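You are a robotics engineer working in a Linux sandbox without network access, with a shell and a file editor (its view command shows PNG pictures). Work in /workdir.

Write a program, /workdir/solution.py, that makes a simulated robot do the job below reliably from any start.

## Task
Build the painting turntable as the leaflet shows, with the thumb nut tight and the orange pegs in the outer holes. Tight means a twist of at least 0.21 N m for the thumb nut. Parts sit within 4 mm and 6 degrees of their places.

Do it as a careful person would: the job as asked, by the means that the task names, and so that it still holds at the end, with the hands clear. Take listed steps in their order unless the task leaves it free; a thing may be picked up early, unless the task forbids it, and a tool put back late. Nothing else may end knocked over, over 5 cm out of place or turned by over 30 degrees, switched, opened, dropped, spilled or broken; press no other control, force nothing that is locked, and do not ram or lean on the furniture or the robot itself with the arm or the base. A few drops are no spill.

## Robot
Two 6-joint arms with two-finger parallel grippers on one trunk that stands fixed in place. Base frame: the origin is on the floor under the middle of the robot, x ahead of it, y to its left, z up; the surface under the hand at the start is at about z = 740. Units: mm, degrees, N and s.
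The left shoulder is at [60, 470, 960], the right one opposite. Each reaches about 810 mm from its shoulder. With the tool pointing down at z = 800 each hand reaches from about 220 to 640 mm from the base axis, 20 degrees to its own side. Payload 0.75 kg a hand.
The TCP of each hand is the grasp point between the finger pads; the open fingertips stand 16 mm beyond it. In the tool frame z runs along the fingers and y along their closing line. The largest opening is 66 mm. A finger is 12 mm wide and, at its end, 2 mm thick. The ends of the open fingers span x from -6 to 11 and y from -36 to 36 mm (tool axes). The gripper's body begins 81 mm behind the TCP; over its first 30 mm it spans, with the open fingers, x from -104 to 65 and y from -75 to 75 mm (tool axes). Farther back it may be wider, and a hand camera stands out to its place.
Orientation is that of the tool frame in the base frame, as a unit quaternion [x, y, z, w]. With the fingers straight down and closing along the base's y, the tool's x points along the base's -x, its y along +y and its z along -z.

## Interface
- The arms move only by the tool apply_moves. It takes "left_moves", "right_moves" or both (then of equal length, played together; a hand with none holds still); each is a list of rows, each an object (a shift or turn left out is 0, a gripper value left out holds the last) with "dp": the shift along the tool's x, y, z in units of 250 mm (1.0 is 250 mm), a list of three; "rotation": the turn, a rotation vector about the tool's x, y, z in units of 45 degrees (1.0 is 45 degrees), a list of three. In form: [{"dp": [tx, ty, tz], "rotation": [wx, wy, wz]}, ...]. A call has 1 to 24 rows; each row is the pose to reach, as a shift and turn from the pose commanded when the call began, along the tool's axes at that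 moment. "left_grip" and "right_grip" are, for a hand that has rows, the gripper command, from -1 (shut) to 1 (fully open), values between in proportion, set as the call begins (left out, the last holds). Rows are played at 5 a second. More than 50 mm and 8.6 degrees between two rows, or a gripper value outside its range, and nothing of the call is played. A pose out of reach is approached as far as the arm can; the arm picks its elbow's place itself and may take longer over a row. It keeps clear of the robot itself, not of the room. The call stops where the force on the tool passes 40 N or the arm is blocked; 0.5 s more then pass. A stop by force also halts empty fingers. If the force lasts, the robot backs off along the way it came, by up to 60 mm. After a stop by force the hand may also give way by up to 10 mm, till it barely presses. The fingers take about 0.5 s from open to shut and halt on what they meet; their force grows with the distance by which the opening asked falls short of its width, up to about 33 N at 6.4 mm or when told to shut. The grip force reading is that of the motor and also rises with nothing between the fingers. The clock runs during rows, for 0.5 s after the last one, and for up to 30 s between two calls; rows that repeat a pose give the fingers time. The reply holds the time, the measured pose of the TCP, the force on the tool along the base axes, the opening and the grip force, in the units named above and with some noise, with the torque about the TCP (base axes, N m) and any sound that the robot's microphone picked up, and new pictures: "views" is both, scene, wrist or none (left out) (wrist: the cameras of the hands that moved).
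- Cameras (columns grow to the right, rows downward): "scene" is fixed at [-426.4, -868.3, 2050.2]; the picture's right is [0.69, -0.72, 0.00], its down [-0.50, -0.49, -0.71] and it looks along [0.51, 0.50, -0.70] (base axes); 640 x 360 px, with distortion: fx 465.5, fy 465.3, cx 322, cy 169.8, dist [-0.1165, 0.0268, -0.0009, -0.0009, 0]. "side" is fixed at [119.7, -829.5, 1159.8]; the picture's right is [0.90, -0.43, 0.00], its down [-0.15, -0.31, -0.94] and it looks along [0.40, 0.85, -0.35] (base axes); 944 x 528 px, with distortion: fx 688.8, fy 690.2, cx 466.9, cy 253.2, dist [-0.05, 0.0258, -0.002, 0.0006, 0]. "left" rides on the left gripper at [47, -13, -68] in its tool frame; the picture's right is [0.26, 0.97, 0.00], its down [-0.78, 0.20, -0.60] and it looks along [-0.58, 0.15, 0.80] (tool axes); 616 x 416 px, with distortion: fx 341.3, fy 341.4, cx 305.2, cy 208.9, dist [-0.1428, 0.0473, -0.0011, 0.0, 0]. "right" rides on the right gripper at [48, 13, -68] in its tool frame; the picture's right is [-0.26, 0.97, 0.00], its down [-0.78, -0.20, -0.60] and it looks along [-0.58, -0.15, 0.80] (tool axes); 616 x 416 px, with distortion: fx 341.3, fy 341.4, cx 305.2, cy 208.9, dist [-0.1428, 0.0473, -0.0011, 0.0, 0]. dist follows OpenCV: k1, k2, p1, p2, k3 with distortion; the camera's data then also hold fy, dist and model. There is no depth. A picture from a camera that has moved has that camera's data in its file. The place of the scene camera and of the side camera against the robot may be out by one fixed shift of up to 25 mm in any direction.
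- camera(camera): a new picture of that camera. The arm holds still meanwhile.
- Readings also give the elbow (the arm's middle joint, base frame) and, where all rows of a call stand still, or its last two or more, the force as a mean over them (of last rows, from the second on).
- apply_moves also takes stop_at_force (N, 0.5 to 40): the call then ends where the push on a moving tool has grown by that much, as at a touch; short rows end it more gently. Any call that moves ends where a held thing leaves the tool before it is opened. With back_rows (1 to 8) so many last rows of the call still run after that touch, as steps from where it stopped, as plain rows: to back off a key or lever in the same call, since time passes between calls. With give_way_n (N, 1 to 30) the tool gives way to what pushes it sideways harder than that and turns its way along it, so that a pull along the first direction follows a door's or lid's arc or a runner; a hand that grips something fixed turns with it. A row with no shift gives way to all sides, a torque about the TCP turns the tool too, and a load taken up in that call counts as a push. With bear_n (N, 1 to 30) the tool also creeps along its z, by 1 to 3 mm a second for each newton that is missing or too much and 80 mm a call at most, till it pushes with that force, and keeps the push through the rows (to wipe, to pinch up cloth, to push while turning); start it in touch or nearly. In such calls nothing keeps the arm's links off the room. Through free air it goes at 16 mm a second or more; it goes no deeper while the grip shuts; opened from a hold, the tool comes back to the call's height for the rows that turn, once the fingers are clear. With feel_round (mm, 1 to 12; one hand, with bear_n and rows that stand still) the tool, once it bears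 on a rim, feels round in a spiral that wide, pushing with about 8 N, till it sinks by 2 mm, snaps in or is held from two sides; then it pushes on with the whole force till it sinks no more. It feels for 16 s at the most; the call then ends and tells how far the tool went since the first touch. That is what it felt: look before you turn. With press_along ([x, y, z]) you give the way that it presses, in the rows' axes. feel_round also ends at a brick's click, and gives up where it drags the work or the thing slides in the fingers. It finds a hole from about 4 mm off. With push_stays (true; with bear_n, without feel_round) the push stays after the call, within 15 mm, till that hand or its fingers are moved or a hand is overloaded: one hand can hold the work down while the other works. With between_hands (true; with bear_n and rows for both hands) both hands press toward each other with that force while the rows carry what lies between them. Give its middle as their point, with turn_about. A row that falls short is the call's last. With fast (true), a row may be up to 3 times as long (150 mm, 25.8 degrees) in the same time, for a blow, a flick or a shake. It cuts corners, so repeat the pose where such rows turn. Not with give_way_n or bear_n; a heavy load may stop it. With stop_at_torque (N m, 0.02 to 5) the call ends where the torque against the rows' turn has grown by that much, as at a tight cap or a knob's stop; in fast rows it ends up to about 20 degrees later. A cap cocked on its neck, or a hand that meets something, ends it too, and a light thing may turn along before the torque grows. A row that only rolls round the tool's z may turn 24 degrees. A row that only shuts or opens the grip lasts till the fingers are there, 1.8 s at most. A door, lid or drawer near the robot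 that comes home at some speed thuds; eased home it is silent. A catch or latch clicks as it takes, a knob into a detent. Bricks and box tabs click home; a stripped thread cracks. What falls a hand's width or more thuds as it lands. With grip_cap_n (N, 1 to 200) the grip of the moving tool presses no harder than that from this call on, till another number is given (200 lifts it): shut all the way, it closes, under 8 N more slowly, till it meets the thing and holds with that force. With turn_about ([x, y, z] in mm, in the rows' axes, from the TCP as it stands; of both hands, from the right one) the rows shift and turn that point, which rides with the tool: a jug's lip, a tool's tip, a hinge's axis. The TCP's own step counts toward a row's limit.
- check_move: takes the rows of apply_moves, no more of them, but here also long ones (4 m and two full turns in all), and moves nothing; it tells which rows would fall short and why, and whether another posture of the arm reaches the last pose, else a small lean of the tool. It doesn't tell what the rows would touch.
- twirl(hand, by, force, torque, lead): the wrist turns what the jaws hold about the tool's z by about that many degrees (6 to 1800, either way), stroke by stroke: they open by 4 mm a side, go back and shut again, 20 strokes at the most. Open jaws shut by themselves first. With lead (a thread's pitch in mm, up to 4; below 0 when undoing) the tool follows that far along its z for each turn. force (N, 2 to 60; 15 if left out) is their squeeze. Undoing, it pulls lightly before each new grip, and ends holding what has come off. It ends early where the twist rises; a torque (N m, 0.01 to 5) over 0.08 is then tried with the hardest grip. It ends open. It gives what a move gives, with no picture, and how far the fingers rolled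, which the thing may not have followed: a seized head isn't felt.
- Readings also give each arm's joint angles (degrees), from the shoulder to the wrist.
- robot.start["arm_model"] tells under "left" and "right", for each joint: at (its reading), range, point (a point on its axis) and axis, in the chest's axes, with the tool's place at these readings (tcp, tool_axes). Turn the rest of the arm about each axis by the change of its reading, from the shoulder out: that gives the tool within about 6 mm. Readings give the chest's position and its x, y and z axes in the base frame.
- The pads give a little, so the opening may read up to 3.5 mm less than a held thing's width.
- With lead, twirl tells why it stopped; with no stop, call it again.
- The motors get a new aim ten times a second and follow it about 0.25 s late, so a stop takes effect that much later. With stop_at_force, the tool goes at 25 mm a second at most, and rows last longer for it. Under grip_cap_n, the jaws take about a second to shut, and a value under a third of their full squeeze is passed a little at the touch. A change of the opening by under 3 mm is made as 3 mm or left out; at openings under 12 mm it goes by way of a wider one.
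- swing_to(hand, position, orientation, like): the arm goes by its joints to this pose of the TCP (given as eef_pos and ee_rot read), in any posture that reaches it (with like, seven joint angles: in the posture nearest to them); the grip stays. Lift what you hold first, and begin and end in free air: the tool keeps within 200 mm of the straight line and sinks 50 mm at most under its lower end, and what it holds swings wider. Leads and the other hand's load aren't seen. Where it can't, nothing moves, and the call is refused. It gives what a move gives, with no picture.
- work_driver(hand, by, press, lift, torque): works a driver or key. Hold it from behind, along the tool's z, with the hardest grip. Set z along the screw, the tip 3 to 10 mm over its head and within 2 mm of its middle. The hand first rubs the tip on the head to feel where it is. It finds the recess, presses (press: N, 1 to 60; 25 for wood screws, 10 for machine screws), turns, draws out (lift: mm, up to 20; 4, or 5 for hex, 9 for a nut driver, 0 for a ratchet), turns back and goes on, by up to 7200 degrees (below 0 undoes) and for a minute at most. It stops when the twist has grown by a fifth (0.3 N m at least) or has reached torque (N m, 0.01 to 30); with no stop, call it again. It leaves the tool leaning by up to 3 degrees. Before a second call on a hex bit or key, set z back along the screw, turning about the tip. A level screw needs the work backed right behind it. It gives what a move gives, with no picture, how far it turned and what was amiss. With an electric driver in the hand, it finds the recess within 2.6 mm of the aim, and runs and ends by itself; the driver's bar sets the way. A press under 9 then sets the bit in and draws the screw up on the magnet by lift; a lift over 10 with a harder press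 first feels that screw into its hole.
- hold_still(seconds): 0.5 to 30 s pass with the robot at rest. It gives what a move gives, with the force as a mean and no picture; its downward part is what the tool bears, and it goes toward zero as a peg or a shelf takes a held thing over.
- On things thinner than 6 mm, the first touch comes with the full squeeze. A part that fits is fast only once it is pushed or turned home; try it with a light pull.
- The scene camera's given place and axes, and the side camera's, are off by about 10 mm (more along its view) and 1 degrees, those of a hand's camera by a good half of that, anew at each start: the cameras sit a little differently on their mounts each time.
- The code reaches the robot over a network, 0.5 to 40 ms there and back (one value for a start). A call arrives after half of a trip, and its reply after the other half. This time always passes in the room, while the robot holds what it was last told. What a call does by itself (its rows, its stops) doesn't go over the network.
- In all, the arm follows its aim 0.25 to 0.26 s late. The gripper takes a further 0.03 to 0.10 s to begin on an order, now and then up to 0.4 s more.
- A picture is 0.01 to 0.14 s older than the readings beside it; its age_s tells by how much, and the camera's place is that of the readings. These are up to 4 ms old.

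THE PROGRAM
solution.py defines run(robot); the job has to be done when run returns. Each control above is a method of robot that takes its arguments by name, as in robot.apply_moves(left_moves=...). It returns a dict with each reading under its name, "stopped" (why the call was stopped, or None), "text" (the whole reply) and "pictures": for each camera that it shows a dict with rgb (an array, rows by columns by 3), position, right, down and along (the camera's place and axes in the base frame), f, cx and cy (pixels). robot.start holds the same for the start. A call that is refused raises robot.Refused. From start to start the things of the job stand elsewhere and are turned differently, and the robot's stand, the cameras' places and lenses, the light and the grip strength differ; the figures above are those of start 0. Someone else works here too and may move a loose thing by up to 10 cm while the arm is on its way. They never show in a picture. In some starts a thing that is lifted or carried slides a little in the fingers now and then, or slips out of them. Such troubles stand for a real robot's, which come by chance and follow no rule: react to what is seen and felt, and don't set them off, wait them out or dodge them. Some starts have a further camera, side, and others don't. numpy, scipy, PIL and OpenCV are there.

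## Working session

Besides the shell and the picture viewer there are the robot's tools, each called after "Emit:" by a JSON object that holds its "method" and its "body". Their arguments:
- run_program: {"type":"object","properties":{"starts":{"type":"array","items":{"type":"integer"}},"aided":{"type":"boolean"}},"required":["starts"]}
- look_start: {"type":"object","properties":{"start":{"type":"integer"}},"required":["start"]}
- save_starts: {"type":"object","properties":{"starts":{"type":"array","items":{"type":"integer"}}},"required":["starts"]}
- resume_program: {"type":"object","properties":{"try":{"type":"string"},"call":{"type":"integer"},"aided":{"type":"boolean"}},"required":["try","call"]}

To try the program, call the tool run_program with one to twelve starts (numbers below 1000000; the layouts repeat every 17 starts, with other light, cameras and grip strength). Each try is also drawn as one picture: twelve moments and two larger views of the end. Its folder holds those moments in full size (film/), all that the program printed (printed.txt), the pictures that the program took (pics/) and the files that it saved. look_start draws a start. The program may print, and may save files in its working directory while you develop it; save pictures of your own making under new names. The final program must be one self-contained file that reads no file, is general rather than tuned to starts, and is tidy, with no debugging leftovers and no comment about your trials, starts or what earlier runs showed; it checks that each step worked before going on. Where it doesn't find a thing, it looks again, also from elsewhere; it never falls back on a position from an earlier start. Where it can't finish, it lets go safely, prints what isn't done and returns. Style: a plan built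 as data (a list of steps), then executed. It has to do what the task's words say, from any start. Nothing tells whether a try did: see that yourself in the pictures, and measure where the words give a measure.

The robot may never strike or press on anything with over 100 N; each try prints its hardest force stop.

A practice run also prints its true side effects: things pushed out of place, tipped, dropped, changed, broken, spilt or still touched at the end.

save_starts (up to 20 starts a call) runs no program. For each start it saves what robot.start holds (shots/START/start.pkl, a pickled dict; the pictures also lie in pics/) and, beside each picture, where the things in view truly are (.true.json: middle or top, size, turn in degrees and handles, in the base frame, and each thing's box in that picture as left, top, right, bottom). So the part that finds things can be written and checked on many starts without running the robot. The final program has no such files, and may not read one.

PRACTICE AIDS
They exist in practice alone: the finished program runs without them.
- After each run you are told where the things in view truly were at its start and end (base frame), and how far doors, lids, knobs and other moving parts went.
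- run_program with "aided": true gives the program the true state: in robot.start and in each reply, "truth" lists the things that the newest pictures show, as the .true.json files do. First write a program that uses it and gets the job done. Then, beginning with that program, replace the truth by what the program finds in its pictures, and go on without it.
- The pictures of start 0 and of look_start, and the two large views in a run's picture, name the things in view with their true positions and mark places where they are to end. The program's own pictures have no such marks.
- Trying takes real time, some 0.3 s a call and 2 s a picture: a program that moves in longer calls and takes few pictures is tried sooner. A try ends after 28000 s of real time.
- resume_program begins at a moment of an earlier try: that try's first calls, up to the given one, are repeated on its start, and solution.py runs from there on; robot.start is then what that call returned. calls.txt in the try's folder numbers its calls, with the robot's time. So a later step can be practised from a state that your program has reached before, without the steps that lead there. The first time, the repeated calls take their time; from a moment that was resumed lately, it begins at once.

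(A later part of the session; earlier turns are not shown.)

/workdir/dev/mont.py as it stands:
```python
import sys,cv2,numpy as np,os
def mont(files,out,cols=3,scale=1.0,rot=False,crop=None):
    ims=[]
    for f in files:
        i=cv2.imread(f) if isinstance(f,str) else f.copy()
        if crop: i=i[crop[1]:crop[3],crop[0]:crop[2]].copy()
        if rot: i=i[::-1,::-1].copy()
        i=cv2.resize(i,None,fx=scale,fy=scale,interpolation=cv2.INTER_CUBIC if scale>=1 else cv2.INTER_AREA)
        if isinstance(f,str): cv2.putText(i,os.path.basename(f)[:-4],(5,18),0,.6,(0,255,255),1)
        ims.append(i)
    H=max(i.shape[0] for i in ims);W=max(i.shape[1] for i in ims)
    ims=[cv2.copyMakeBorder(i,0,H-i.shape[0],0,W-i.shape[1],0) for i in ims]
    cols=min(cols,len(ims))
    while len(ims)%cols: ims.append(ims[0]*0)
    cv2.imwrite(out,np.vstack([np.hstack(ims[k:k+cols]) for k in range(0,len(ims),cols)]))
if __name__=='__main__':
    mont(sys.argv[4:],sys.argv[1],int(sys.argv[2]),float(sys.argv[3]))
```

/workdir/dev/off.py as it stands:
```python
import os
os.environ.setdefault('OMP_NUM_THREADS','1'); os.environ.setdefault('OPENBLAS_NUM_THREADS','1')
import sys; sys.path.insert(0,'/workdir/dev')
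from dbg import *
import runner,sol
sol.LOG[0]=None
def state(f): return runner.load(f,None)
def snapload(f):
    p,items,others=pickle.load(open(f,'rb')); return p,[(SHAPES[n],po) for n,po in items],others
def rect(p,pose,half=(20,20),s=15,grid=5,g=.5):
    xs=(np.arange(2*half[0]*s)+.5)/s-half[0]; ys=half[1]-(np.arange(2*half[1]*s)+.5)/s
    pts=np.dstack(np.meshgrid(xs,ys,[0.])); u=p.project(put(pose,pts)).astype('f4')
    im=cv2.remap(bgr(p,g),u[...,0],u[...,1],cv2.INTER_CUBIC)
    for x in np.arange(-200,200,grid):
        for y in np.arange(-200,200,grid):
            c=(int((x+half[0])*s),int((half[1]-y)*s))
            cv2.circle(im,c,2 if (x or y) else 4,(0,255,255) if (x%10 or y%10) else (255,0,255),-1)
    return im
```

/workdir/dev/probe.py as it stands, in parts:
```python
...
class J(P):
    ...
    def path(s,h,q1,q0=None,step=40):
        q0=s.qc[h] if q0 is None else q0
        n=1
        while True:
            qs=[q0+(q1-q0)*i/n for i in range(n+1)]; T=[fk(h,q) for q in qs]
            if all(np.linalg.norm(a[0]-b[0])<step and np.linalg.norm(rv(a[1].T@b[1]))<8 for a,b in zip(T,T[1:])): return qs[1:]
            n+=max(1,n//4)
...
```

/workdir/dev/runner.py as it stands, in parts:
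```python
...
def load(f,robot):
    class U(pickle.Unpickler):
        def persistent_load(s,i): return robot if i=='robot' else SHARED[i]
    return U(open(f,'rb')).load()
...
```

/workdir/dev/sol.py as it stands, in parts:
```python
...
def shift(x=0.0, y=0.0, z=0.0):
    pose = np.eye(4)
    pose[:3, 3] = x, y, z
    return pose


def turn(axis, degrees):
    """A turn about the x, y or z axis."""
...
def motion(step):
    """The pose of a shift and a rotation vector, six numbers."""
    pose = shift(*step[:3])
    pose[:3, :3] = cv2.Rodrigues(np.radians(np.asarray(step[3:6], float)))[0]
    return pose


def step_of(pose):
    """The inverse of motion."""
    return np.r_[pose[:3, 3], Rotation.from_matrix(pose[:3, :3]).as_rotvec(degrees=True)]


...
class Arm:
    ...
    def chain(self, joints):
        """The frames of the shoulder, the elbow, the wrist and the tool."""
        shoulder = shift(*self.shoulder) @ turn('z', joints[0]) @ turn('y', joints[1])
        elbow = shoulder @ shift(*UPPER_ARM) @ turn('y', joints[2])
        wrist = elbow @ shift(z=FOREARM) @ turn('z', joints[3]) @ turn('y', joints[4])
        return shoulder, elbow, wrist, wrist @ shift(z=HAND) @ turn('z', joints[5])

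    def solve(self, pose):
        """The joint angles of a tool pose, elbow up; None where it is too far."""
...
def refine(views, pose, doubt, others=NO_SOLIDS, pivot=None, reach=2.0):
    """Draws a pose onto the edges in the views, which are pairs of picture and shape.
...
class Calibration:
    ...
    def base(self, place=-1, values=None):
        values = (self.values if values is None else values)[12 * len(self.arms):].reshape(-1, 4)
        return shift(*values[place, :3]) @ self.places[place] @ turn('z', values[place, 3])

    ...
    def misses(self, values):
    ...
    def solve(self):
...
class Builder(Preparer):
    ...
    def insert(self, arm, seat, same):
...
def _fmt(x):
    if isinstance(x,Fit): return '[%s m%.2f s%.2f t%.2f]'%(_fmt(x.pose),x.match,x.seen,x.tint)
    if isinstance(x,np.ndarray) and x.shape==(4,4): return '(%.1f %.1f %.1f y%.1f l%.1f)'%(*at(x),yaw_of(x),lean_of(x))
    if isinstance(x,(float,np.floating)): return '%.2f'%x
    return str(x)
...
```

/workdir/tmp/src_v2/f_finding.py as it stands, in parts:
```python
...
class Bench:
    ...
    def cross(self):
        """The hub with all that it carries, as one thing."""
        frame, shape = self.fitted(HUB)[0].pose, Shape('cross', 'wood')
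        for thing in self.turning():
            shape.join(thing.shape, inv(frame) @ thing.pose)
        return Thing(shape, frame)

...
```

```bash
cd /workdir && cat > dev/lg.sh <<'E'
#!/bin/bash
# usage: lg.sh rundir [from-step] [to-step]
grep -v '      \. \|travel\| lag \|^  File\|^    [a-z~^]\|^$\|  base \| drag ' /workdir/runs/$1/log.txt | sed -n "/step ${2:-[0-9]*} /,/step ${3:-99} /p" | cut -c1-${W:-190}
E
chmod +x dev/lg.sh; dev/lg.sh 044_start5 | grep -v '  see \|  load '
```

```text
 581 === step 12 let go of the cross wall 0 cpu 1
 586 === step 13 fit peg 1 wall 10 cpu 2
 590   work [(331.6 45.8 768.4 y-6.4 l0.0) m0.88 s0.68 t1.00] was (331.9 46.0 768.2 y-6.4 l0.0)
 590   cross [(331.9 44.8 776.7 y103.9 l0.3) m0.66 s0.94 t1.00] spin -1.21
 590   grasp peg (414.2 -372.2 739.6 y0.0 l0.0) tool (414.2 -375.3 777.5 y-90.0 l156.0) cost 7.24 opening 35
 600   shut 11.50 29.00 error [ 0.31  0.01  0.22  0.02 -0.11 -0.08]
 607   host base [(334.3 48.2 768.4 y-6.4 l0.0) m0.95 s0.32 t1.00] change [ 2.61  2.42  0.22  0.02 -0.05  0.02]
 607   cross [(331.4 45.8 778.4 y102.6 l0.1) m0.68 s0.17 t1.00] spin -1.29
 607   host hub [(335.0 47.9 776.7 y102.6 l0.1) m0.22 s0.19 t1.00] change [ 3.31  2.09 -0.4   0.05  0.01  0.05]
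 612   above [[0.4, -0.1, 15.8]]
 614   entered to 6.35 of 10.00 (0.4 3.0 6.3 y-0.1 l2.0) [1.12 1.14 7.36]
 617   host base [(334.2 47.9 768.4 y-6.5 l0.0) m0.99 s0.30 t1.00] change [ 2.69  2.12  0.16 -0.   -0.02 -0.09]
 617   cross [(331.3 45.6 778.1 y102.4 l0.0) m0.73 s0.17 t1.00] spin -0.09
 617   host hub [(334.3 46.5 777.5 y102.0 l0.0) m0.52 s0.19 t1.00] change [ 3.32  0.85  0.34  0.    0.04 -0.5 ]
 621   above [[0.5, 0.1, 15.9]]
 624   entered to 7.10 of 10.00 (0.6 3.2 7.1 y-0.1 l0.3) [ 0.22 -1.91  9.24]
 627   host base [(334.7 48.3 768.3 y-6.4 l0.0) m0.98 s0.29 t1.00] change [ 3.11  2.5   0.17  0.01 -0.02 -0.05]
 627   cross [(332.2 46.2 777.9 y101.5 l0.1) m0.57 s0.17 t1.00] spin -0.94
 627   host hub [(334.6 46.9 777.6 y101.3 l0.0) m0.44 s0.18 t1.00] change [ 3.28  1.14  0.43  0.02  0.03 -0.25]
 630   above [[0.3, -0.0, 16.1]]
 632   entered to 7.29 of 10.00 (-0.5 2.0 7.3 y0.3 l0.8) [-0.46 -1.43  6.22]
 635   host base [(334.4 48.2 768.3 y-6.6 l0.0) m0.97 s0.29 t1.00] change [ 2.98  2.42  0.11 -0.    0.01 -0.17]
 635   cross [(331.7 45.8 778.2 y101.6 l0.1) m0.66 s0.17 t1.00] spin 0.25
 635   host hub [(335.1 47.8 776.8 y101.7 l0.1) m0.16 s0.19 t1.00] change [ 3.66  2.04 -0.35  0.02  0.06 -0.12]
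 637   above [[0.1, -0.3, 16.1]]
 639   entered to 7.45 of 10.00 (-0.3 2.4 7.4 y0.2 l0.5) [-0.09 -1.07  6.34]
 642   host base [(334.7 48.3 768.4 y-6.5 l0.0) m0.99 s0.29 t1.00] change [ 3.21  2.54  0.19  0.01 -0.03 -0.08]
 642   cross [(331.8 45.8 778.4 y102.2 l0.1) m0.67 s0.16 t1.00] spin 0.44
 642   host hub [(335.8 47.6 777.3 y102.1 l0.0) m0.19 s0.19 t1.00] change [ 4.28  1.86  0.08  0.   -0.03 -0.1 ]
 644   above [[0.0, 0.1, 16.6]]
 646   entered to 2.13 of 10.00 (-0.8 -0.7 2.1 y-0.0 l0.2) [0.45 0.24 2.  ]
 650   lowered to -1.93 aim -8.87 (1.0 0.9 -1.9 y-0.1 l0.1) [-0.34 -3.11  7.95]
 656   cross [(330.7 46.1 777.8 y99.1 l0.2) m0.68 s0.25 t1.00] spin -3.11
 656 fitted peg [(319.6 117.5 804.1 y99.1 l0.6) m0.73 s0.77 t0.91] off [ 0.7  0.5 -1.1 -0.5  0.3 -0. ]
 656 === step 14 fit peg 2 wall 97 cpu 16
 659   work [(331.6 46.0 768.3 y-6.4 l0.0) m0.86 s0.69 t1.00] was (331.6 45.8 768.2 y-6.4 l0.0)
 659   cross [(332.0 44.8 776.6 y101.0 l0.3) m0.69 s0.94 t1.00] spin 1.88
 659   grasp peg (406.5 -319.5 739.7 y0.0 l0.0) tool (408.6 -318.3 776.0 y-150.0 l180.0) cost 3.48 opening 35
 668   shut 11.50 29.20 error [ 0.21 -0.97  0.41  0.12  0.04  0.22]
 674   host base [(331.9 47.3 768.9 y-6.3 l0.1) m0.92 s0.17 t1.00] change [ 0.19  1.3   0.55  0.02 -0.11  0.05]
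 674   cross [(332.3 47.0 777.8 y100.8 l0.3) m0.73 s0.56 t1.00] spin -0.26
 674   host hub [(332.4 47.1 777.7 y100.9 l0.2) m0.73 s0.56 t1.00] change [ 0.73  1.07  0.43 -0.17 -0.14  0.11]
 677   above [[0.3, -0.0, 16.4]]
 679   entered to 2.31 of 10.00 (-0.1 0.4 2.3 y-0.1 l0.3) [0.86 0.72 2.01]
 684   lowered to -5.02 aim -12.69 (1.0 2.9 -5.0 y0.4 l1.3) [1.54 6.14 5.75]
 690   cross [(332.6 47.0 778.2 y101.2 l1.1) m0.77 s0.67 t1.00] spin 0.46
 690 fitted peg [(261.7 34.3 804.6 y-168.8 l1.2) m0.78 s1.00 t1.00] off [-1.2 -2.2 -0.6 -1.2  0.4 -0.1]
 690 === step 15 fit peg 3 wall 140 cpu 24
 693   work [(331.6 46.2 768.5 y-6.4 l0.0) m0.86 s0.69 t1.00] was (331.6 46.0 768.2 y-6.4 l0.0)
 693   cross [(332.4 45.3 776.6 y102.2 l0.3) m0.67 s0.86 t1.00] spin 0.99
 693   grasp peg (545.2 -141.0 738.2 y-0.0 l0.0) tool (544.9 -141.2 775.7 y-135.0 l168.0) cost 5.25 opening 35
 702   shut 11.70 29.00 error [-0.63 -0.35 -0.4   0.14 -0.1  -0.06]
 708   host base [(332.1 46.2 768.3 y-6.3 l0.0) m0.88 s0.27 t1.00] change [ 0.52 -0.01  0.07  0.04 -0.01  0.06]
 708   cross [(332.0 46.2 777.1 y100.3 l0.3) m0.64 s0.47 t1.00] spin -1.99
 708   host hub [(332.0 46.0 777.2 y100.3 l0.2) m0.64 s0.47 t1.00] change [ 0.45 -0.16 -0.12  0.13 -0.15  0.11]
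 710   above [[-0.2, -0.4, 16.1]]
 712   entered to 4.60 of 10.00 (0.4 0.1 4.6 y0.1 l0.3) [0.69 0.53 4.26]
 715   lowered to 4.07 aim -2.40 (3.9 2.0 4.1 y-0.1 l0.8) [ 0.29 -1.31  7.01]
 720   host base [(332.1 46.2 768.6 y-6.3 l0.1) m0.87 s0.29 t1.00] change [0.48 0.04 0.28 0.07 0.07 0.02]
 720   cross [(331.6 46.1 777.8 y102.0 l0.2) m0.58 s0.44 t1.00] spin 1.74
 720   host hub [(331.6 46.2 777.7 y102.0 l0.2) m0.59 s0.44 t1.00] change [ 0.03 -0.05  0.4   0.09  0.15 -0.01]
 722   above [[0.1, -0.3, 15.9]]
 724   entered to 2.92 of 10.00 (-0.4 -0.2 2.9 y-0.2 l0.1) [-0.19 -0.62  2.47]
 728   lowered to -0.55 aim -8.08 (3.3 0.2 -0.5 y-0.3 l0.6) [ 0.63 -1.98  9.53]
 734   cross [(332.9 45.8 776.3 y106.0 l0.4) m0.50 s0.57 t1.00] spin 4.00
 734 fitted peg [(350.6 -25.8 805.2 y-74.0 l0.5) m0.07 s1.00 t0.76] off [ 2.4 -1.5  0.   0.4 -0.2  0. ]
 736   cross [(330.9 45.1 776.7 y104.9 l0.1) m0.61 s0.85 t1.00] spin -1.08
 736 fitted peg [(348.4 -20.9 805.2 y-75.1 l0.6) m0.25 s0.78 t0.06] off [-2.9 -1.   0.  -0.1  0.6  0. ]
 738   cross [(331.3 46.6 776.6 y105.9 l0.6) m0.61 s0.59 t1.00] spin 1.03
 738 fitted peg [(355.8 -19.8 805.0 y-74.1 l2.1) m0.32 s0.92 t0.03] off [-2.   5.1 -0.2  2.1 -0.1  0. ]
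 741   cross [(331.3 45.3 777.2 y106.2 l0.6) m0.59 s0.63 t1.00] spin 0.23
 741 fitted peg [(349.9 -27.1 805.5 y-73.9 l1.5) m0.23 s1.00 t0.04] off [ 3.4 -2.8  0.3  1.3  0.8 -0. ]
 743   cross [(331.9 46.1 776.4 y106.0 l0.5) m0.60 s0.57 t1.00] spin -0.17
 743 fitted peg [(355.4 -26.2 805.0 y-74.0 l0.6) m0.33 s0.90 t0.30] off [ 4.1  2.9 -0.2 -0.2  0.5  0.1]
 745   cross [(330.3 45.3 776.8 y104.7 l0.1) m0.53 s0.87 t1.00] spin -1.29
 745 fitted peg [(352.5 -19.9 805.3 y-75.3 l0.1) m0.17 s1.00 t0.05] off [-2.8  3.4  0.1  0.1 -0.   0. ]
 745 TROUBLE fit peg 3 the peg was not where it had been Traceback (most recent call last):
sol.Trouble: the peg was not where it had been
 763   find peg [(359.3 -230.9 751.3 y-9.9 l98.5) m0.59 s1.00 t0.59]
 766   work [(331.8 46.0 768.5 y-6.3 l0.0) m0.86 s0.70 t1.00] was (331.6 46.2 768.2 y-6.4 l0.0)
 766   cross [(331.9 45.4 776.7 y106.6 l0.3) m0.68 s0.83 t1.00] spin 1.81
 766   grasp peg (359.3 -230.9 751.3 y-9.9 l98.5) tool (327.4 -222.1 758.3 y-178.9 l135.2) cost 11.85 opening 35
 775   shut 11.50 29.20 error [ 2.98  0.54  2.58  0.22  0.37 -0.5 ]
 782   host base [(330.6 46.3 768.2 y-6.3 l0.1) m0.87 s0.43 t1.00] change [-1.18  0.22 -0.07  0.12 -0.06  0.03]
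 782   cross [(330.4 45.9 776.9 y105.1 l0.2) m0.64 s0.83 t1.00] spin -1.48
 782   host hub [(330.5 45.9 776.9 y105.0 l0.1) m0.63 s0.83 t1.00] change [-1.28 -0.11 -0.45  0.09  0.1  -0.03]
 785   above [[-0.1, -0.2, 15.8]]
 787   entered to 1.75 of 10.00 (-0.5 0.2 1.7 y0.1 l0.3) [ 0.24 -0.43  2.68]
 792   lowered to -10.70 aim -13.25 (0.2 2.0 -10.7 y0.1 l0.7) [-1.83 -2.69  6.46]
 798   cross [(330.6 46.1 777.2 y103.2 l1.0) m0.71 s0.93 t1.00] spin -1.86
 798 fitted peg [(348.1 -24.1 804.6 y-76.8 l0.5) m0.81 s0.78 t0.84] off [-0.  -0.1 -0.6  0.5  0.  -0. ]
 798 === step 16 fit peg 4 wall 291 cpu 52
 801   work [(331.6 46.0 768.3 y-6.4 l0.0) m0.87 s0.68 t1.00] was (331.8 46.0 768.2 y-6.3 l0.0)
 801   cross [(331.9 45.4 776.5 y103.8 l0.3) m0.66 s0.85 t1.00] spin 0.62
 801   grasp peg (632.3 -160.7 738.2 y0.0 l0.0) tool (629.6 -162.3 776.1 y-150.0 l156.0) cost 7.18 opening 35
 812   shut 11.50 28.90 error [ 0.01 -0.18  0.16  0.12  0.16 -0.05]
 818   host base [(333.4 47.2 768.1 y-6.4 l0.0) m0.96 s0.20 t1.00] change [ 1.91  1.11 -0.05  0.03 -0.01 -0.07]
 818   cross [(333.0 44.2 777.5 y103.5 l0.2) m0.74 s0.13 t1.00] spin -0.19
 818   host hub [(333.2 44.6 777.3 y103.8 l0.1) m0.59 s0.13 t1.00] change [ 1.52 -1.14  0.19  0.02 -0.09  0.21]
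 820   above [[0.1, 0.1, 16.1]]
 822   entered to 4.31 of 10.00 (1.4 -0.4 4.3 y0.0 l0.8) [-0.22 -1.14  2.79]
 827   lowered to -5.82 aim -10.69 (3.7 -0.0 -5.8 y-0.1 l0.1) [1.21 0.89 2.9 ]
 833   cross [(333.4 44.4 777.6 y104.2 l0.2) m0.71 s0.19 t1.00] spin 0.62
 833 fitted peg [(403.2 62.1 803.8 y14.2 l0.3) m0.76 s0.76 t0.92] off [ 1.4 -2.  -1.4 -0.2 -0.2 -0. ]
 833 === step 17 square the cross with the base wall 340 cpu 59
 836   work [(332.0 45.6 768.5 y-6.3 l0.0) m0.87 s0.67 t1.00] was (331.6 46.0 768.2 y-6.4 l0.0)
 836   cross [(332.1 45.1 777.0 y104.3 l0.3) m0.64 s0.89 t1.00] spin 0.01
 853   work [(331.6 45.5 768.5 y-6.3 l0.0) m0.88 s0.68 t1.00] was (332.0 45.6 768.2 y-6.3 l0.0)
 853   cross [(332.2 45.0 776.8 y83.5 l0.3) m0.67 s0.87 t1.00] spin -0.19
 853 === step 18 fit post 1 wall 376 cpu 65
 857   work [(331.7 45.6 767.9 y-6.3 l0.0) m0.81 s0.83 t1.00] was (331.6 45.5 768.2 y-6.3 l0.0)
 857   cross [(332.0 45.1 776.3 y83.5 l0.4) m0.60 s0.94 t1.00] spin 0.02
 857   grasp post (456.9 404.9 740.1 y8.5 l0.0) tool (456.1 410.5 828.3 y98.5 l144.0) cost 8.04 opening 42
 866   shut 19.30 28.30 error [ 0.57  0.29 -0.51 -0.21 -0.08  0.06]
 873   host base [(327.7 41.6 768.2 y-6.3 l0.0) m0.00 s0.00 t0.00] change [-4. -4.  0.  0.  0.  0.]
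 879   above [[0.4, -0.6, 22.7]]
 881   entered to 9.82 of 16.00 (-0.6 -3.1 9.8 y-0.1 l0.1) [ 0.35 -1.94  2.03]
 885   lowered to 6.62 aim -1.18 (-0.2 -3.3 6.6 y0.1 l0.5) [ 2.4  -3.87 -0.16]
 890   host base [(327.7 41.6 768.2 y-6.3 l0.0) m0.00 s0.00 t0.00] change [-4. -4.  0.  0.  0.  0.]
 896   above [[0.1, 0.5, 22.0]]
 899   entered to 7.59 of 16.00 (-0.0 -3.6 7.6 y-0.1 l0.7) [ 0.88 -2.58  1.78]
 902   lowered to 7.13 aim 0.59 (-0.2 -3.7 7.1 y-0.2 l0.9) [ 2.45 -2.84 -0.74]
 907   host base [(327.7 41.6 768.2 y-6.3 l0.0) m0.00 s0.00 t0.00] change [-4. -4.  0.  0.  0.  0.]
 911   above [[-0.2, -0.2, 22.8]]
 913   entered to 9.40 of 16.00 (-1.1 -2.0 9.4 y-0.2 l0.4) [ 0.87 -1.83  1.51]
 919   lowered to -0.48 aim -9.60 (-0.2 -2.5 -0.5 y0.3 l0.5) [0.04 0.79 9.41]
 925 fitted post [(419.1 -67.6 751.6 y-6.0 l0.1) m0.89 s0.60 t1.00] off [-0.7 -2.9 -0.6 -0.   0.1  0.3]
```

```bash
cd /workdir && python3 - <<'E'
import sys; sys.path.insert(0,'/workdir/dev')
from off import *
import glob
b=state('/workdir/runs/044_start5/state_14_656.pkl'); B0=b.calibration.base(); print(sol._fmt(B0))
for f in sorted(glob.glob('/workdir/runs/044_start5/snaps/*host_base.pkl')+glob.glob('/workdir/runs/044_start5/snaps/*work.pkl')+glob.glob('/workdir/runs/043_start5/snaps/*host.pkl')):
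    p,items,o=pickle.load(open(f,'rb'))
    po=items[0][1]
    if abs(po[2,3]-768)>3: continue
    fit=refine([(p,BASE)],po,[5,5,5,2,2,2],o,pivot=p.pose,reach=2)
    if fit.seen<.1: continue
    cam=B0@inv(fit.pose)@p.pose
    tool=cam@inv(p.arm.mount)
    dq=p.arm.solve(tool)-p.arm.solve(p.tool)
    sd=np.sqrt(np.diag(inv(fit.certainty+1e-6*np.eye(6))))
    print(f[-30:-4],'m%.2f s%.2f'%(fit.match,fit.seen),p.joints.round(0),'tip',(put(tool,TIP)-put(p.tool,TIP)).round(1),'rot',step_of(tool@inv(p.tool))[3:].round(2),'dq',dq.round(2),'sd',sd[[0,1,2,3]].round(2))
print()
for k,v in b.calibration.sightings.items(): print(v[0],v[1].round(0),v[2])
print(b.calibration.values.round(2))
E
```

```text
(331.9 46.0 768.2 y-6.4 l0.0)
043_start5/snaps/0210_host m0.81 s0.19 [63. 47. 61. -0. 60. -2.] tip [-0.1 -1.2 -1.3] rot [0.01 0.02 0.11] dq [-0.07 -0.15  0.54  0.08 -0.39 -0.22] sd [0.39 0.74 0.46 0.19]
043_start5/snaps/0246_host m0.99 s0.29 [  66.   50.   55.  -12.   68. -121.] tip [ 0.9 -0.6 -0.7] rot [-0.18 -0.07  0.07] dq [-0.06  0.12 -0.09 -0.12  0.08 -0.11] sd [0.96 0.68 0.27 0.15]
043_start5/snaps/0283_host m1.00 s0.15 [ 61.  49.  51.  -3.  80. -40.] tip [ 0.3 -0.9 -0.9] rot [-0.06  0.11  0.04] dq [-0.1  -0.02  0.22  0.07 -0.08 -0.15] sd [2.76 2.69 1.51 0.51]
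044_start5/snaps/0590_work m0.88 s0.69 [ 56.  30.  76.  27.  46. 119.] tip [ 0.1  0.8 -0.3] rot [-0.15 -0.03  0.01] dq [ 0.07  0.2  -0.36 -0.28  0.19  0.28] sd [0.9  1.49 0.16 0.27]
tart5/snaps/0607_host_base m0.98 s0.29 [66. 49. 51.  1. 56. -5.] tip [-1.3 -1.  -1.8] rot [-0.09 -0.13 -0.14] dq [ 0.16 -0.28  0.88 -0.3  -0.58  0.36] sd [3.01 1.54 0.9  0.46]
tart5/snaps/0617_host_base m1.00 s0.27 [66. 49. 52.  2. 54. -4.] tip [-1.5 -0.7 -1.9] rot [-0.01 -0.24 -0.09] dq [ 0.2  -0.3   0.97 -0.37 -0.78  0.35] sd [3.63 1.61 1.23 0.45]
tart5/snaps/0627_host_base m1.00 s0.27 [66. 49. 53.  2. 53. -3.] tip [-1.7 -1.1 -1.8] rot [-0.05 -0.17 -0.08] dq [ 0.19 -0.37  1.08 -0.31 -0.75  0.33] sd [3.63 1.58 1.21 0.44]
tart5/snaps/0635_host_base m0.97 s0.26 [66. 47. 57.  3. 48. -4.] tip [-2.2 -2.5 -0.3] rot [0.16 0.06 0.28] dq [ 0.01 -0.83  1.67  0.37 -0.93 -0.48] sd [3.9  2.03 3.06 0.46]
tart5/snaps/0642_host_base m0.99 s0.26 [66. 48. 56.  2. 49. -3.] tip [-2.3 -2.3 -0.4] rot [0.07 0.1  0.17] dq [ 0.05 -0.76  1.54  0.25 -0.79 -0.26] sd [3.81 1.82 3.03 0.41]
044_start5/snaps/0659_work m0.87 s0.68 [ 56.  31.  75.  27.  46. 119.] tip [ 0.1  0.7 -0.1] rot [-0.16 -0.03 -0.03] dq [ 0.08  0.17 -0.34 -0.31  0.19  0.34] sd [0.95 1.56 0.16 0.28]
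tart5/snaps/0674_host_base m0.91 s0.16 [69. 46. 55. -3. 80.  3.] tip [-0.1 -1.2 -0.9] rot [-0.01 -0.02 -0.07] dq [-0.03 -0.26  0.66 -0.03 -0.4   0.05] sd [1.47 1.99 0.66 0.41]
044_start5/snaps/0693_work m0.86 s0.69 [ 56.  31.  75.  27.  47. 119.] tip [-0.1  0.6 -0.4] rot [-0.2  -0.08 -0.02] dq [ 0.12  0.15 -0.27 -0.38  0.12  0.37] sd [0.9  1.34 0.16 0.24]
tart5/snaps/0708_host_base m0.77 s0.26 [58. 34. 75. -2. 62.  5.] tip [-2.  -0.1  2.4] rot [0.07 0.02 0.03] dq [ 0.16 -0.43  0.29  0.04  0.1   0.12] sd [2.48 5.67 1.56 1.17]
tart5/snaps/0720_host_base m0.89 s0.25 [58. 35. 74. -1. 63.  7.] tip [-1.8  0.  -1.6] rot [-0.16 -0.97 -0.02] dq [ 0.56 -0.35  0.98 -1.09 -1.02  0.97] sd [1.79 1.33 1.15 0.37]
044_start5/snaps/0766_work m0.86 s0.69 [ 56.  32.  74.  26.  47. 119.] tip [ 0.1  0.7 -0.3] rot [-0.18 -0.01 -0.07] dq [ 0.09  0.19 -0.34 -0.33  0.17  0.41] sd [0.87 1.19 0.15 0.22]
tart5/snaps/0782_host_base m0.87 s0.39 [ 41.  29. 110.  96.  43.  53.] tip [ 1.3 -0.   0.2] rot [-0.17  0.07 -0.09] dq [-0.08  0.02 -0.27 -0.48 -0.13  0.6 ] sd [0.98 0.6  0.3  0.13]
044_start5/snaps/0801_work m0.87 s0.69 [ 56.  31.  75.  27.  46. 119.] tip [ 0.1  0.8 -0.1] rot [-0.21 -0.06 -0.02] dq [ 0.11  0.19 -0.4  -0.42  0.22  0.43] sd [0.9  1.4  0.16 0.25]
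tart5/snaps/0818_host_base m0.96 s0.18 [58. 43. 65. -1. 45.  3.] tip [-2.2 -1.1  0.9] rot [-0.28 -0.02 -0.03] dq [ 0.2  -0.37  0.44 -0.37  0.15  0.39] sd [6.19 2.01 3.04 0.48]
044_start5/snaps/0836_work m0.88 s0.67 [ 57.  31.  75.  27.  46. 119.] tip [ 0.   0.9 -0.4] rot [-0.13  0.04 -0.04] dq [ 0.08  0.21 -0.34 -0.23  0.16  0.33] sd [0.92 1.55 0.16 0.28]
044_start5/snaps/0853_work m0.88 s0.68 [ 56.  31.  76.  27.  46. 118.] tip [ 0.2  1.  -0.4] rot [-0.12 -0.02 -0.06] dq [ 0.08  0.23 -0.36 -0.28  0.12  0.35] sd [0.91 1.47 0.16 0.26]
044_start5/snaps/0857_work m0.81 s0.83 [ -51.   15.  100.  -31.   39. -106.] tip [0.3 0.8 0.3] rot [-0.1   0.03 -0.09] dq [ 0.17 -0.09  0.12 -0.3   0.08  0.43] sd [0.78 0.81 0.14 0.15]

0 [49. 32. 62. -1. 83.  4.] None
0 [49. 32. 62. -1. 83.  4.] 0
0 [ 57.  12. 108.  -2.  30.  45.] 0
0 [23. 47. 57. 66. 71. 56.] 0
0 [ 26.  35.  84.  68.  24. 146.] 0
0 [ 49.   9. 113. -77.  29. -35.] 0
0 [  77.   45.   61.  -76.   60. -134.] 0
1 [-47.  29.  67.   1.  81.  -2.] None
1 [-47.  29.  67.   1.  81.  -2.] 0
1 [-55.   6. 116.  -0.  28. -38.] 0
1 [-56.  43.  53.   9.  80. -41.] 0
1 [-19.  43.  65. -65.  73. -46.] 0
1 [ -33.   55.   38.  -25.   56. -144.] 0
1 [ -21.   31.   89.  -68.   27. -136.] 0
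1 [-44.   3. 119.  77.  24.  44.] 0
1 [-51.  52.  44.  39.  68. 101.] 0
1 [-77.  37.  77.  81.  58. 133.] 0
0 [ 63.  53.  32.  -2. 111.  -6.] 1
0 [ 56.  29.  87.  34.  34. 111.] 1
0 [ 69.  27.  91.   3.  30. 107.] 1
0 [ 75.  45.  57. -40.  81. -75.] 1
1 [-57.  30.  73.   3.  94.  19.] 1
1 [-49.  15. 109. -47.  31. -85.] 1
1 [-64.  12. 115. -13.  21. -87.] 1
1 [-72.  27.  88.  43.  69.  75.] 1
[-0.65 -0.3   0.56  1.39  0.15 -4.97 -0.91  7.78 -2.6   0.21 -0.01 -0.06  0.43 -0.02 -0.46 -1.68  0.92 -0.41 -2.53  5.78  5.13 -0.07  0.5  -0.09  9.01 19.08  0.68  0.13  3.22  0.84  0.19 -0.08]
```

```bash
cd /workdir && S=runs/044_start5/snaps; python3 dev/mont.py tmp/m.png 2 0.6 $S/0607_host_base.jpg $S/0607_cross.jpg $S/0708_host_hub.jpg $S/0728_load_peg.jpg $S/0792_load_peg.jpg $S/0873_load_post.jpg
```

```text
(no output)
```

View /workdir/tmp/m.png

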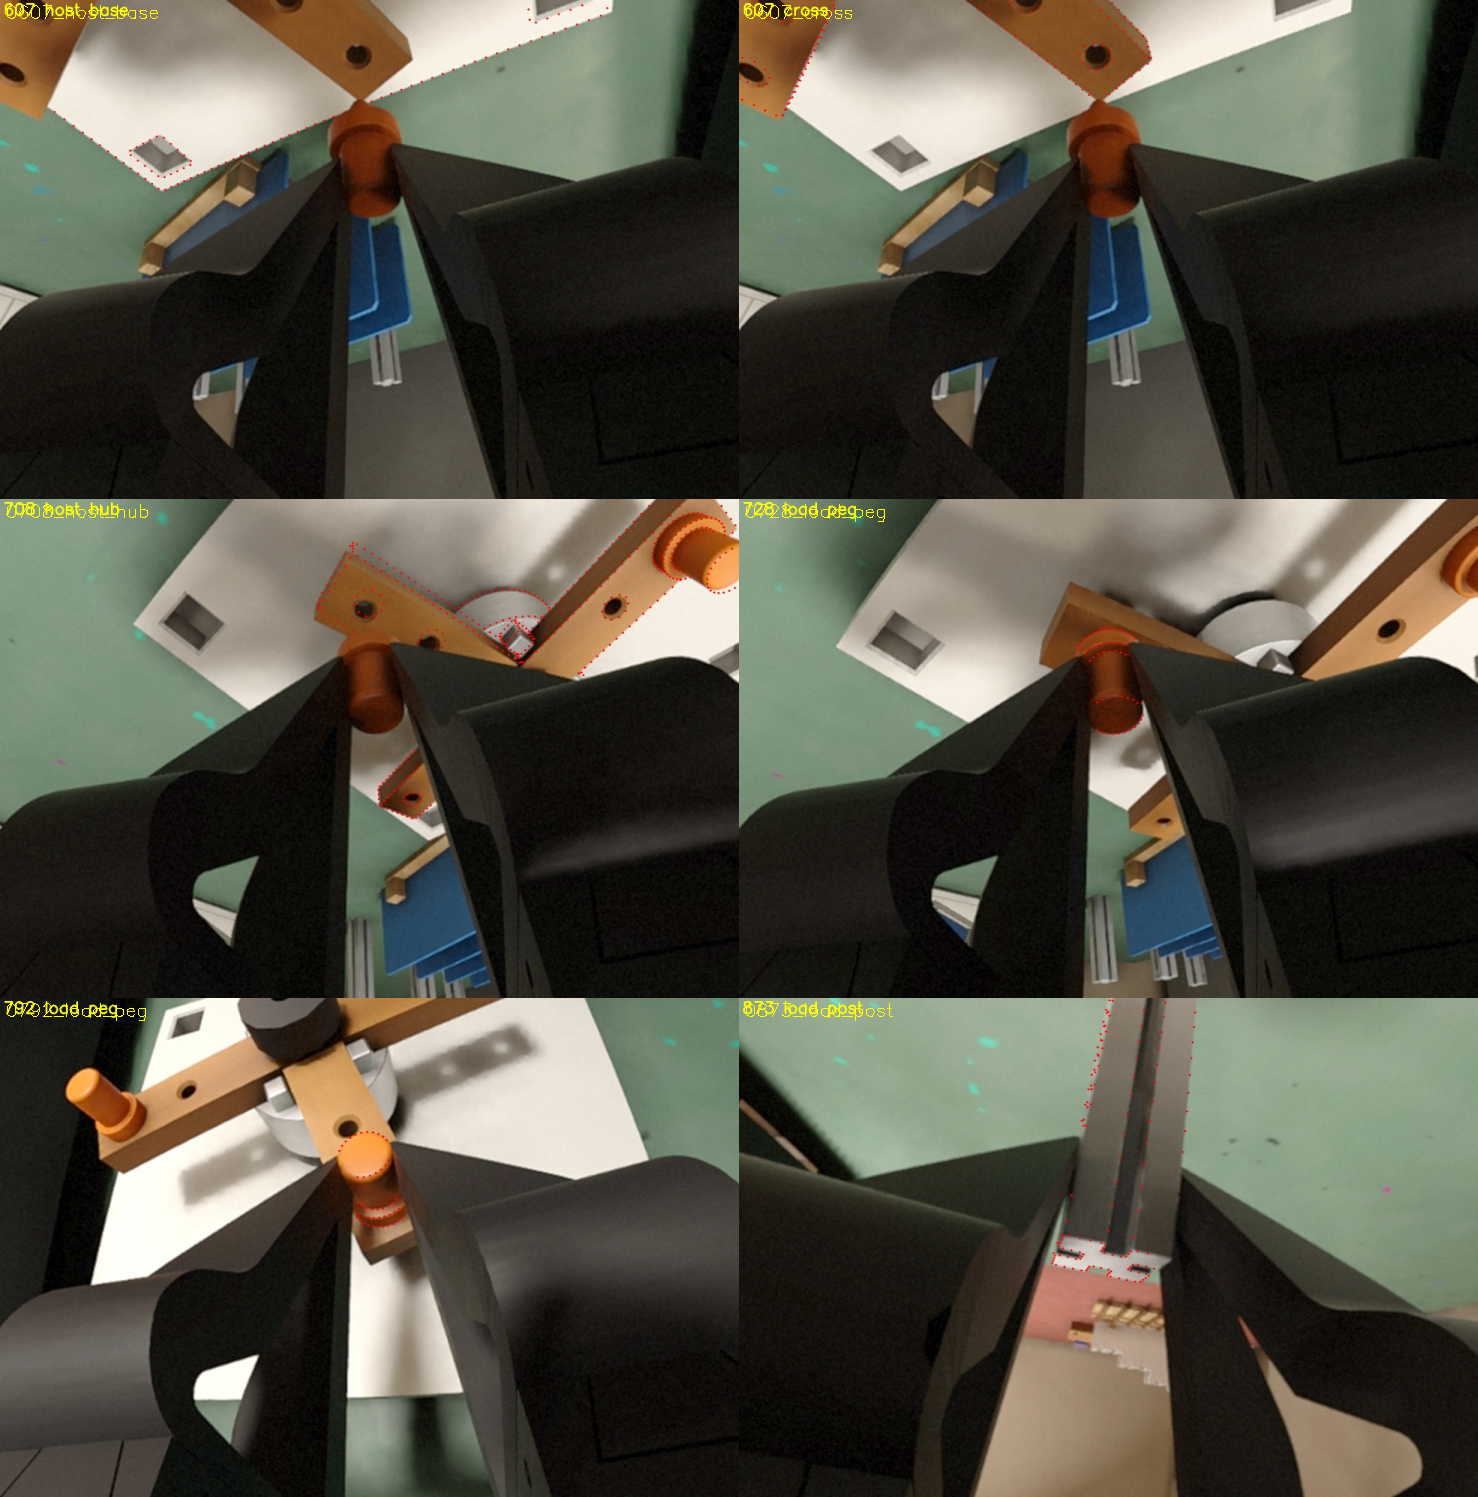

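```bash
cd /workdir && ls runs/*/state_5_*.pkl runs/*/state_1_*.pkl | tr '\n' ' '; cat > tmp/grav.py <<'E'
import sys; sys.path.insert(0,'/workdir/dev')
from off import *
import glob
from scipy.optimize import least_squares
def levers(arm,q):
    sh,el,wr,tool=arm.chain(q)
    hand=at(wr)+100*tool[:3,2]; fore=(at(el)+at(wr))/2; upper=(at(sh)+at(el))/2
    def tq(axis,p,ms): return sum(m*np.cross(c-p,-UP)@axis for m,c in ms)/1000
    return np.array([0,tq(sh[:3,1],at(sh),[(1,hand),(1,fore),(1,upper)]),tq(el[:3,1],at(el),[(1,hand),(1,fore)]),tq(el[:3,2],at(wr),[(1,hand)]),tq(wr[:3,1],at(wr),[(1,hand)]),0])
for f in sorted(glob.glob('/workdir/runs/*/state_5_*.pkl')):
    try: b=state(f)
    except Exception as e: print(f,e); continue
    c=b.calibration; n=len(c.values); S=list(c.sightings.values())
    L=[levers(c.arms[i],q) for i,q,*_ in S]
    def res(v,mode):
        out=[]
        for (i,q,place,seen,w),l in zip(S,L):
            own=v[12*i:12*i+12]; cam=c.given[i]@motion(own[6:])
            if place is not None:
                g=v[n:n+6]*l
                if mode>1: g=g+v[n+6:n+12]*np.tanh(l/0.02)
                cam=inv(c.base(place,v[:n]))@c.arms[i].chain(q+own[:6]+g*(mode>0))[-1]@cam
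            out.append(w@step_of(seen@cam))
        return np.r_[np.ravel(out),v[:n]/c.doubts,v[n:]/np.r_[[10]*6,[1]*6]]
    print(f[14:],len(S))
    for mode in (0,1,2):
        r=least_squares(res,np.r_[c.values,np.zeros(12)],args=(mode,),loss='soft_l1',f_scale=2)
        sd=np.sqrt(np.diag(inv(r.jac.T@r.jac)))
        print('  ',mode,round(2*r.cost,1),r.x[n+1:n+5].round(2),'+-',sd[n+1:n+5].round(2),r.x[n+7:n+11].round(2),'off',r.x[:6].round(1))
E
python3 tmp/grav.py
```

```text
runs/013_start3/state_1_41.pkl runs/013_start5/state_1_41.pkl runs/024_start1/state_1_41.pkl runs/024_start2/state_1_41.pkl runs/024_start5/state_1_41.pkl runs/025_start5/state_5_189.pkl runs/043_start0/state_1_41.pkl runs/043_start0/state_5_145.pkl runs/043_start20/state_1_41.pkl runs/043_start20/state_5_145.pkl runs/043_start5/state_1_41.pkl runs/043_start5/state_5_193.pkl 025_start5/state_5_189.pkl 25
   0 169.0 [0. 0. 0. 0.] +- [10. 10. 10. 10.] [0. 0. 0. 0.] off [-0.6 -0.3  0.6  1.4  0.1 -5. ]
   1 163.9 [ 0.12  0.14 -0.05 -0.74] +- [0.08 0.74 0.54 0.75] [0. 0. 0. 0.] off [-0.6 -0.5  0.6  1.4  0.1 -4.9]
   2 163.3 [ 0.12  0.04 -0.36 -1.94] +- [0.08 0.8  1.35 2.12] [-0.22  0.06  0.02  0.05] off [-0.6 -0.2  0.5  1.4  0.1 -4.9]
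043_start0/state_5_145.pkl 25
   0 187.1 [0. 0. 0. 0.] +- [10. 10. 10. 10.] [0. 0. 0. 0.] off [ 1.6  0.1  0.1 -2.9 -2.2 -2.7]
   1 180.0 [ 0.05  1.16  1.01 -0.48] +- [0.07 0.72 0.54 0.76] [0. 0. 0. 0.] off [ 1.6 -0.  -0.3 -2.9 -2.2 -2.7]
   2 176.4 [ 0.05  1.36  3.01 -0.79] +- [0.07 0.78 1.25 2.1 ] [-0.1  -0.44 -0.12  0.02] off [ 1.6  0.   0.  -2.9 -2.2 -2.7]
043_start20/state_5_145.pkl 25
   0 100.9 [0. 0. 0. 0.] +- [10. 10. 10. 10.] [0. 0. 0. 0.] off [-1.3  0.1 -0.3  1.1  2.9  2.5]
   1 96.5 [-0.11 -0.19  0.22 -0.95] +- [0.07 0.76 0.52 0.72] [0. 0. 0. 0.] off [-1.3  0.3 -0.3  1.1  2.9  2.5]
   2 95.3 [-0.12  0.04  1.07  0.31] +- [0.07 0.85 1.25 2.07] [ 0.22 -0.21 -0.05 -0.05] off [-1.3  0.1 -0.2  1.1  2.9  2.5]
043_start5/state_5_193.pkl 25
   0 165.1 [0. 0. 0. 0.] +- [10. 10. 10. 10.] [0. 0. 0. 0.] off [-0.6 -0.3  0.6  1.4  0.2 -5. ]
   1 160.6 [ 0.14 -0.18 -0.14 -0.22] +- [0.08 0.74 0.55 0.75] [0. 0. 0. 0.] off [-0.6 -0.5  0.7  1.4  0.2 -4.9]
   2 160.3 [ 0.15 -0.23 -0.41  0.16] +- [0.08 0.79 1.37 2.14] [-0.25  0.14  0.02 -0.02] off [-0.6 -0.3  0.6  1.4  0.2 -4.9]
```

```bash
cd /workdir && cat > tmp/grav2.py <<'E'
import sys; sys.path.insert(0,'/workdir/dev')
from off import *
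import glob
from scipy.optimize import least_squares
names='sx sy sz srx sry up upx fore hand tx ty trx try ey erx wx wy scale2 scale3 scale5 scale1 scale4 scale6 f'.split()
def chain(arm,q,e):
    e=dict(zip(names,e))
    q=q*(1+np.array([e['scale1'],e['scale2'],e['scale3'],e['scale4'],e['scale5'],e['scale6']])/300)
    sh=shift(*arm.shoulder)@motion([e['sx'],e['sy'],e['sz'],e['srx']/5,e['sry']/5,0])@turn('z',q[0])@turn('y',q[1])
    el=sh@shift(*UPPER_ARM+[e['upx'],e['ey'],e['up']])@turn('x',e['erx']/5)@turn('y',q[2])
    wr=el@shift(z=FOREARM+e['fore'])@turn('z',q[3])@shift(e['wx'],e['wy'])@turn('y',q[4])
    return wr@shift(z=HAND+e['hand'])@turn('z',q[5])@motion([e['tx'],e['ty'],0,e['trx']/5,e['try']/5,0])
for f in sorted(glob.glob('/workdir/runs/043*/state_5_*.pkl')):
    b=state(f); c=b.calibration; n=len(c.values); S=list(c.sightings.values())
    print(f); print(c.misses(c.values)[[0,list(c.sightings).index('left')]].round(1))
    m=len(names)
    def res(v):
        out=[]
        for (i,q,place,seen,w) in S:
            own=v[12*i:12*i+12]; cam=c.given[i]@motion(own[6:])
            if place is not None:
                cam=inv(c.base(place,v[:n]))@chain(c.arms[i],q+own[:6],v[n+m*i:n+m*i+m])@cam
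            out.append(w@step_of(seen@cam))
        return np.r_[np.ravel(out),v[:n]/c.doubts,v[n:]/3]
    v0=np.r_[c.values,np.zeros(2*m)]; r0=res(v0)
    J=np.stack([(res(v0+.01*e)-r0)/.01 for e in np.eye(len(v0))],1)
    def fit(sel):
        idx=list(range(n))+[n+m*i+names.index(s) for s in sel for i in (0,1)]
        d=np.linalg.lstsq(J[:,idx],-r0,rcond=None)[0]; return ((r0+J[:,idx]@d)**2).sum(),d[n:]
    print('base',fit([])[0].round(1))
    chosen=[]
    for k in range(4):
        rs=sorted([(fit(chosen+[s])[0],s) for s in names if s not in chosen]); 
        print('  ',[(round(a),s) for a,s in rs[:5]]); chosen.append(rs[0][1])
    print('  ',chosen,fit(chosen)[1].round(1),'all',fit(names)[0].round(1))
E
python3 tmp/grav2.py
```

```text
/workdir/runs/043_start0/state_5_145.pkl
[[-1.  -2.  -0.7  1.8  0.2 -0.4]
 [-0.1 -2.  -0.9  2.1 -1.9 -0.6]]
base 225.8
   [(122, 'sry'), (158, 'srx'), (194, 'tx'), (199, 'ey'), (204, 'wy')]
   [(85, 'tx'), (102, 'srx'), (108, 'hand'), (109, 'wy'), (116, 'scale4')]
   [(65, 'srx'), (78, 'wy'), (78, 'scale4'), (79, 'trx'), (79, 'up')]
   [(59, 'trx'), (61, 'up'), (62, 'try'), (62, 'scale6'), (62, 'sz')]
   ['sry', 'tx', 'srx', 'trx'] [ 1.1  2.5  0.9  1.  -1.7 -1.1 -1.1  1.3] all 38.9
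/workdir/runs/043_start20/state_5_145.pkl
[[ 0.5 -3.1 -1.   3.   1.3  0.5]
 [ 1.4 -2.6 -0.4  1.  -1.1 -0.1]]
base 114.8
   [(81, 'tx'), (101, 'hand'), (104, 'wy'), (106, 'srx'), (108, 'trx')]
   [(73, 'trx'), (74, 'srx'), (76, 'try'), (76, 'wy'), (77, 'up')]
   [(67, 'srx'), (69, 'try'), (69, 'wy'), (69, 'ty'), (69, 'up')]
   [(62, 'up'), (62, 'try'), (63, 'sry'), (63, 'fore'), (64, 'scale2')]
   ['tx', 'trx', 'srx', 'up'] [ 0.9  1.  -1.5  1.2  0.2  1.  -0.8 -0.7] all 34.9
/workdir/runs/043_start5/state_5_193.pkl
[[-0.9 -1.6 -0.2  1.4  0.5 -0.3]
 [-0.1 -1.6 -0.6  2.2 -2.3 -0.9]]
base 190.1
   [(87, 'sry'), (156, 'srx'), (169, 'wy'), (172, 'tx'), (174, 'scale4')]
   [(67, 'tx'), (75, 'up'), (77, 'scale5'), (77, 'hand'), (78, 'scale3')]
   [(52, 'up'), (58, 'scale3'), (59, 'upx'), (61, 'scale5'), (61, 'sy')]
   [(47, 'trx'), (47, 'scale3'), (48, 'fore'), (48, 'scale2'), (49, 'sy')]
   ['sry', 'tx', 'up', 'trx'] [-2.   2.5  0.8  0.8 -0.5 -1.6 -1.1  1.2] all 31.9
```

```bash
cd /workdir && echo '{"tries":3,"last":5}' > dev/cfg.json
```

```text
(no output)
```

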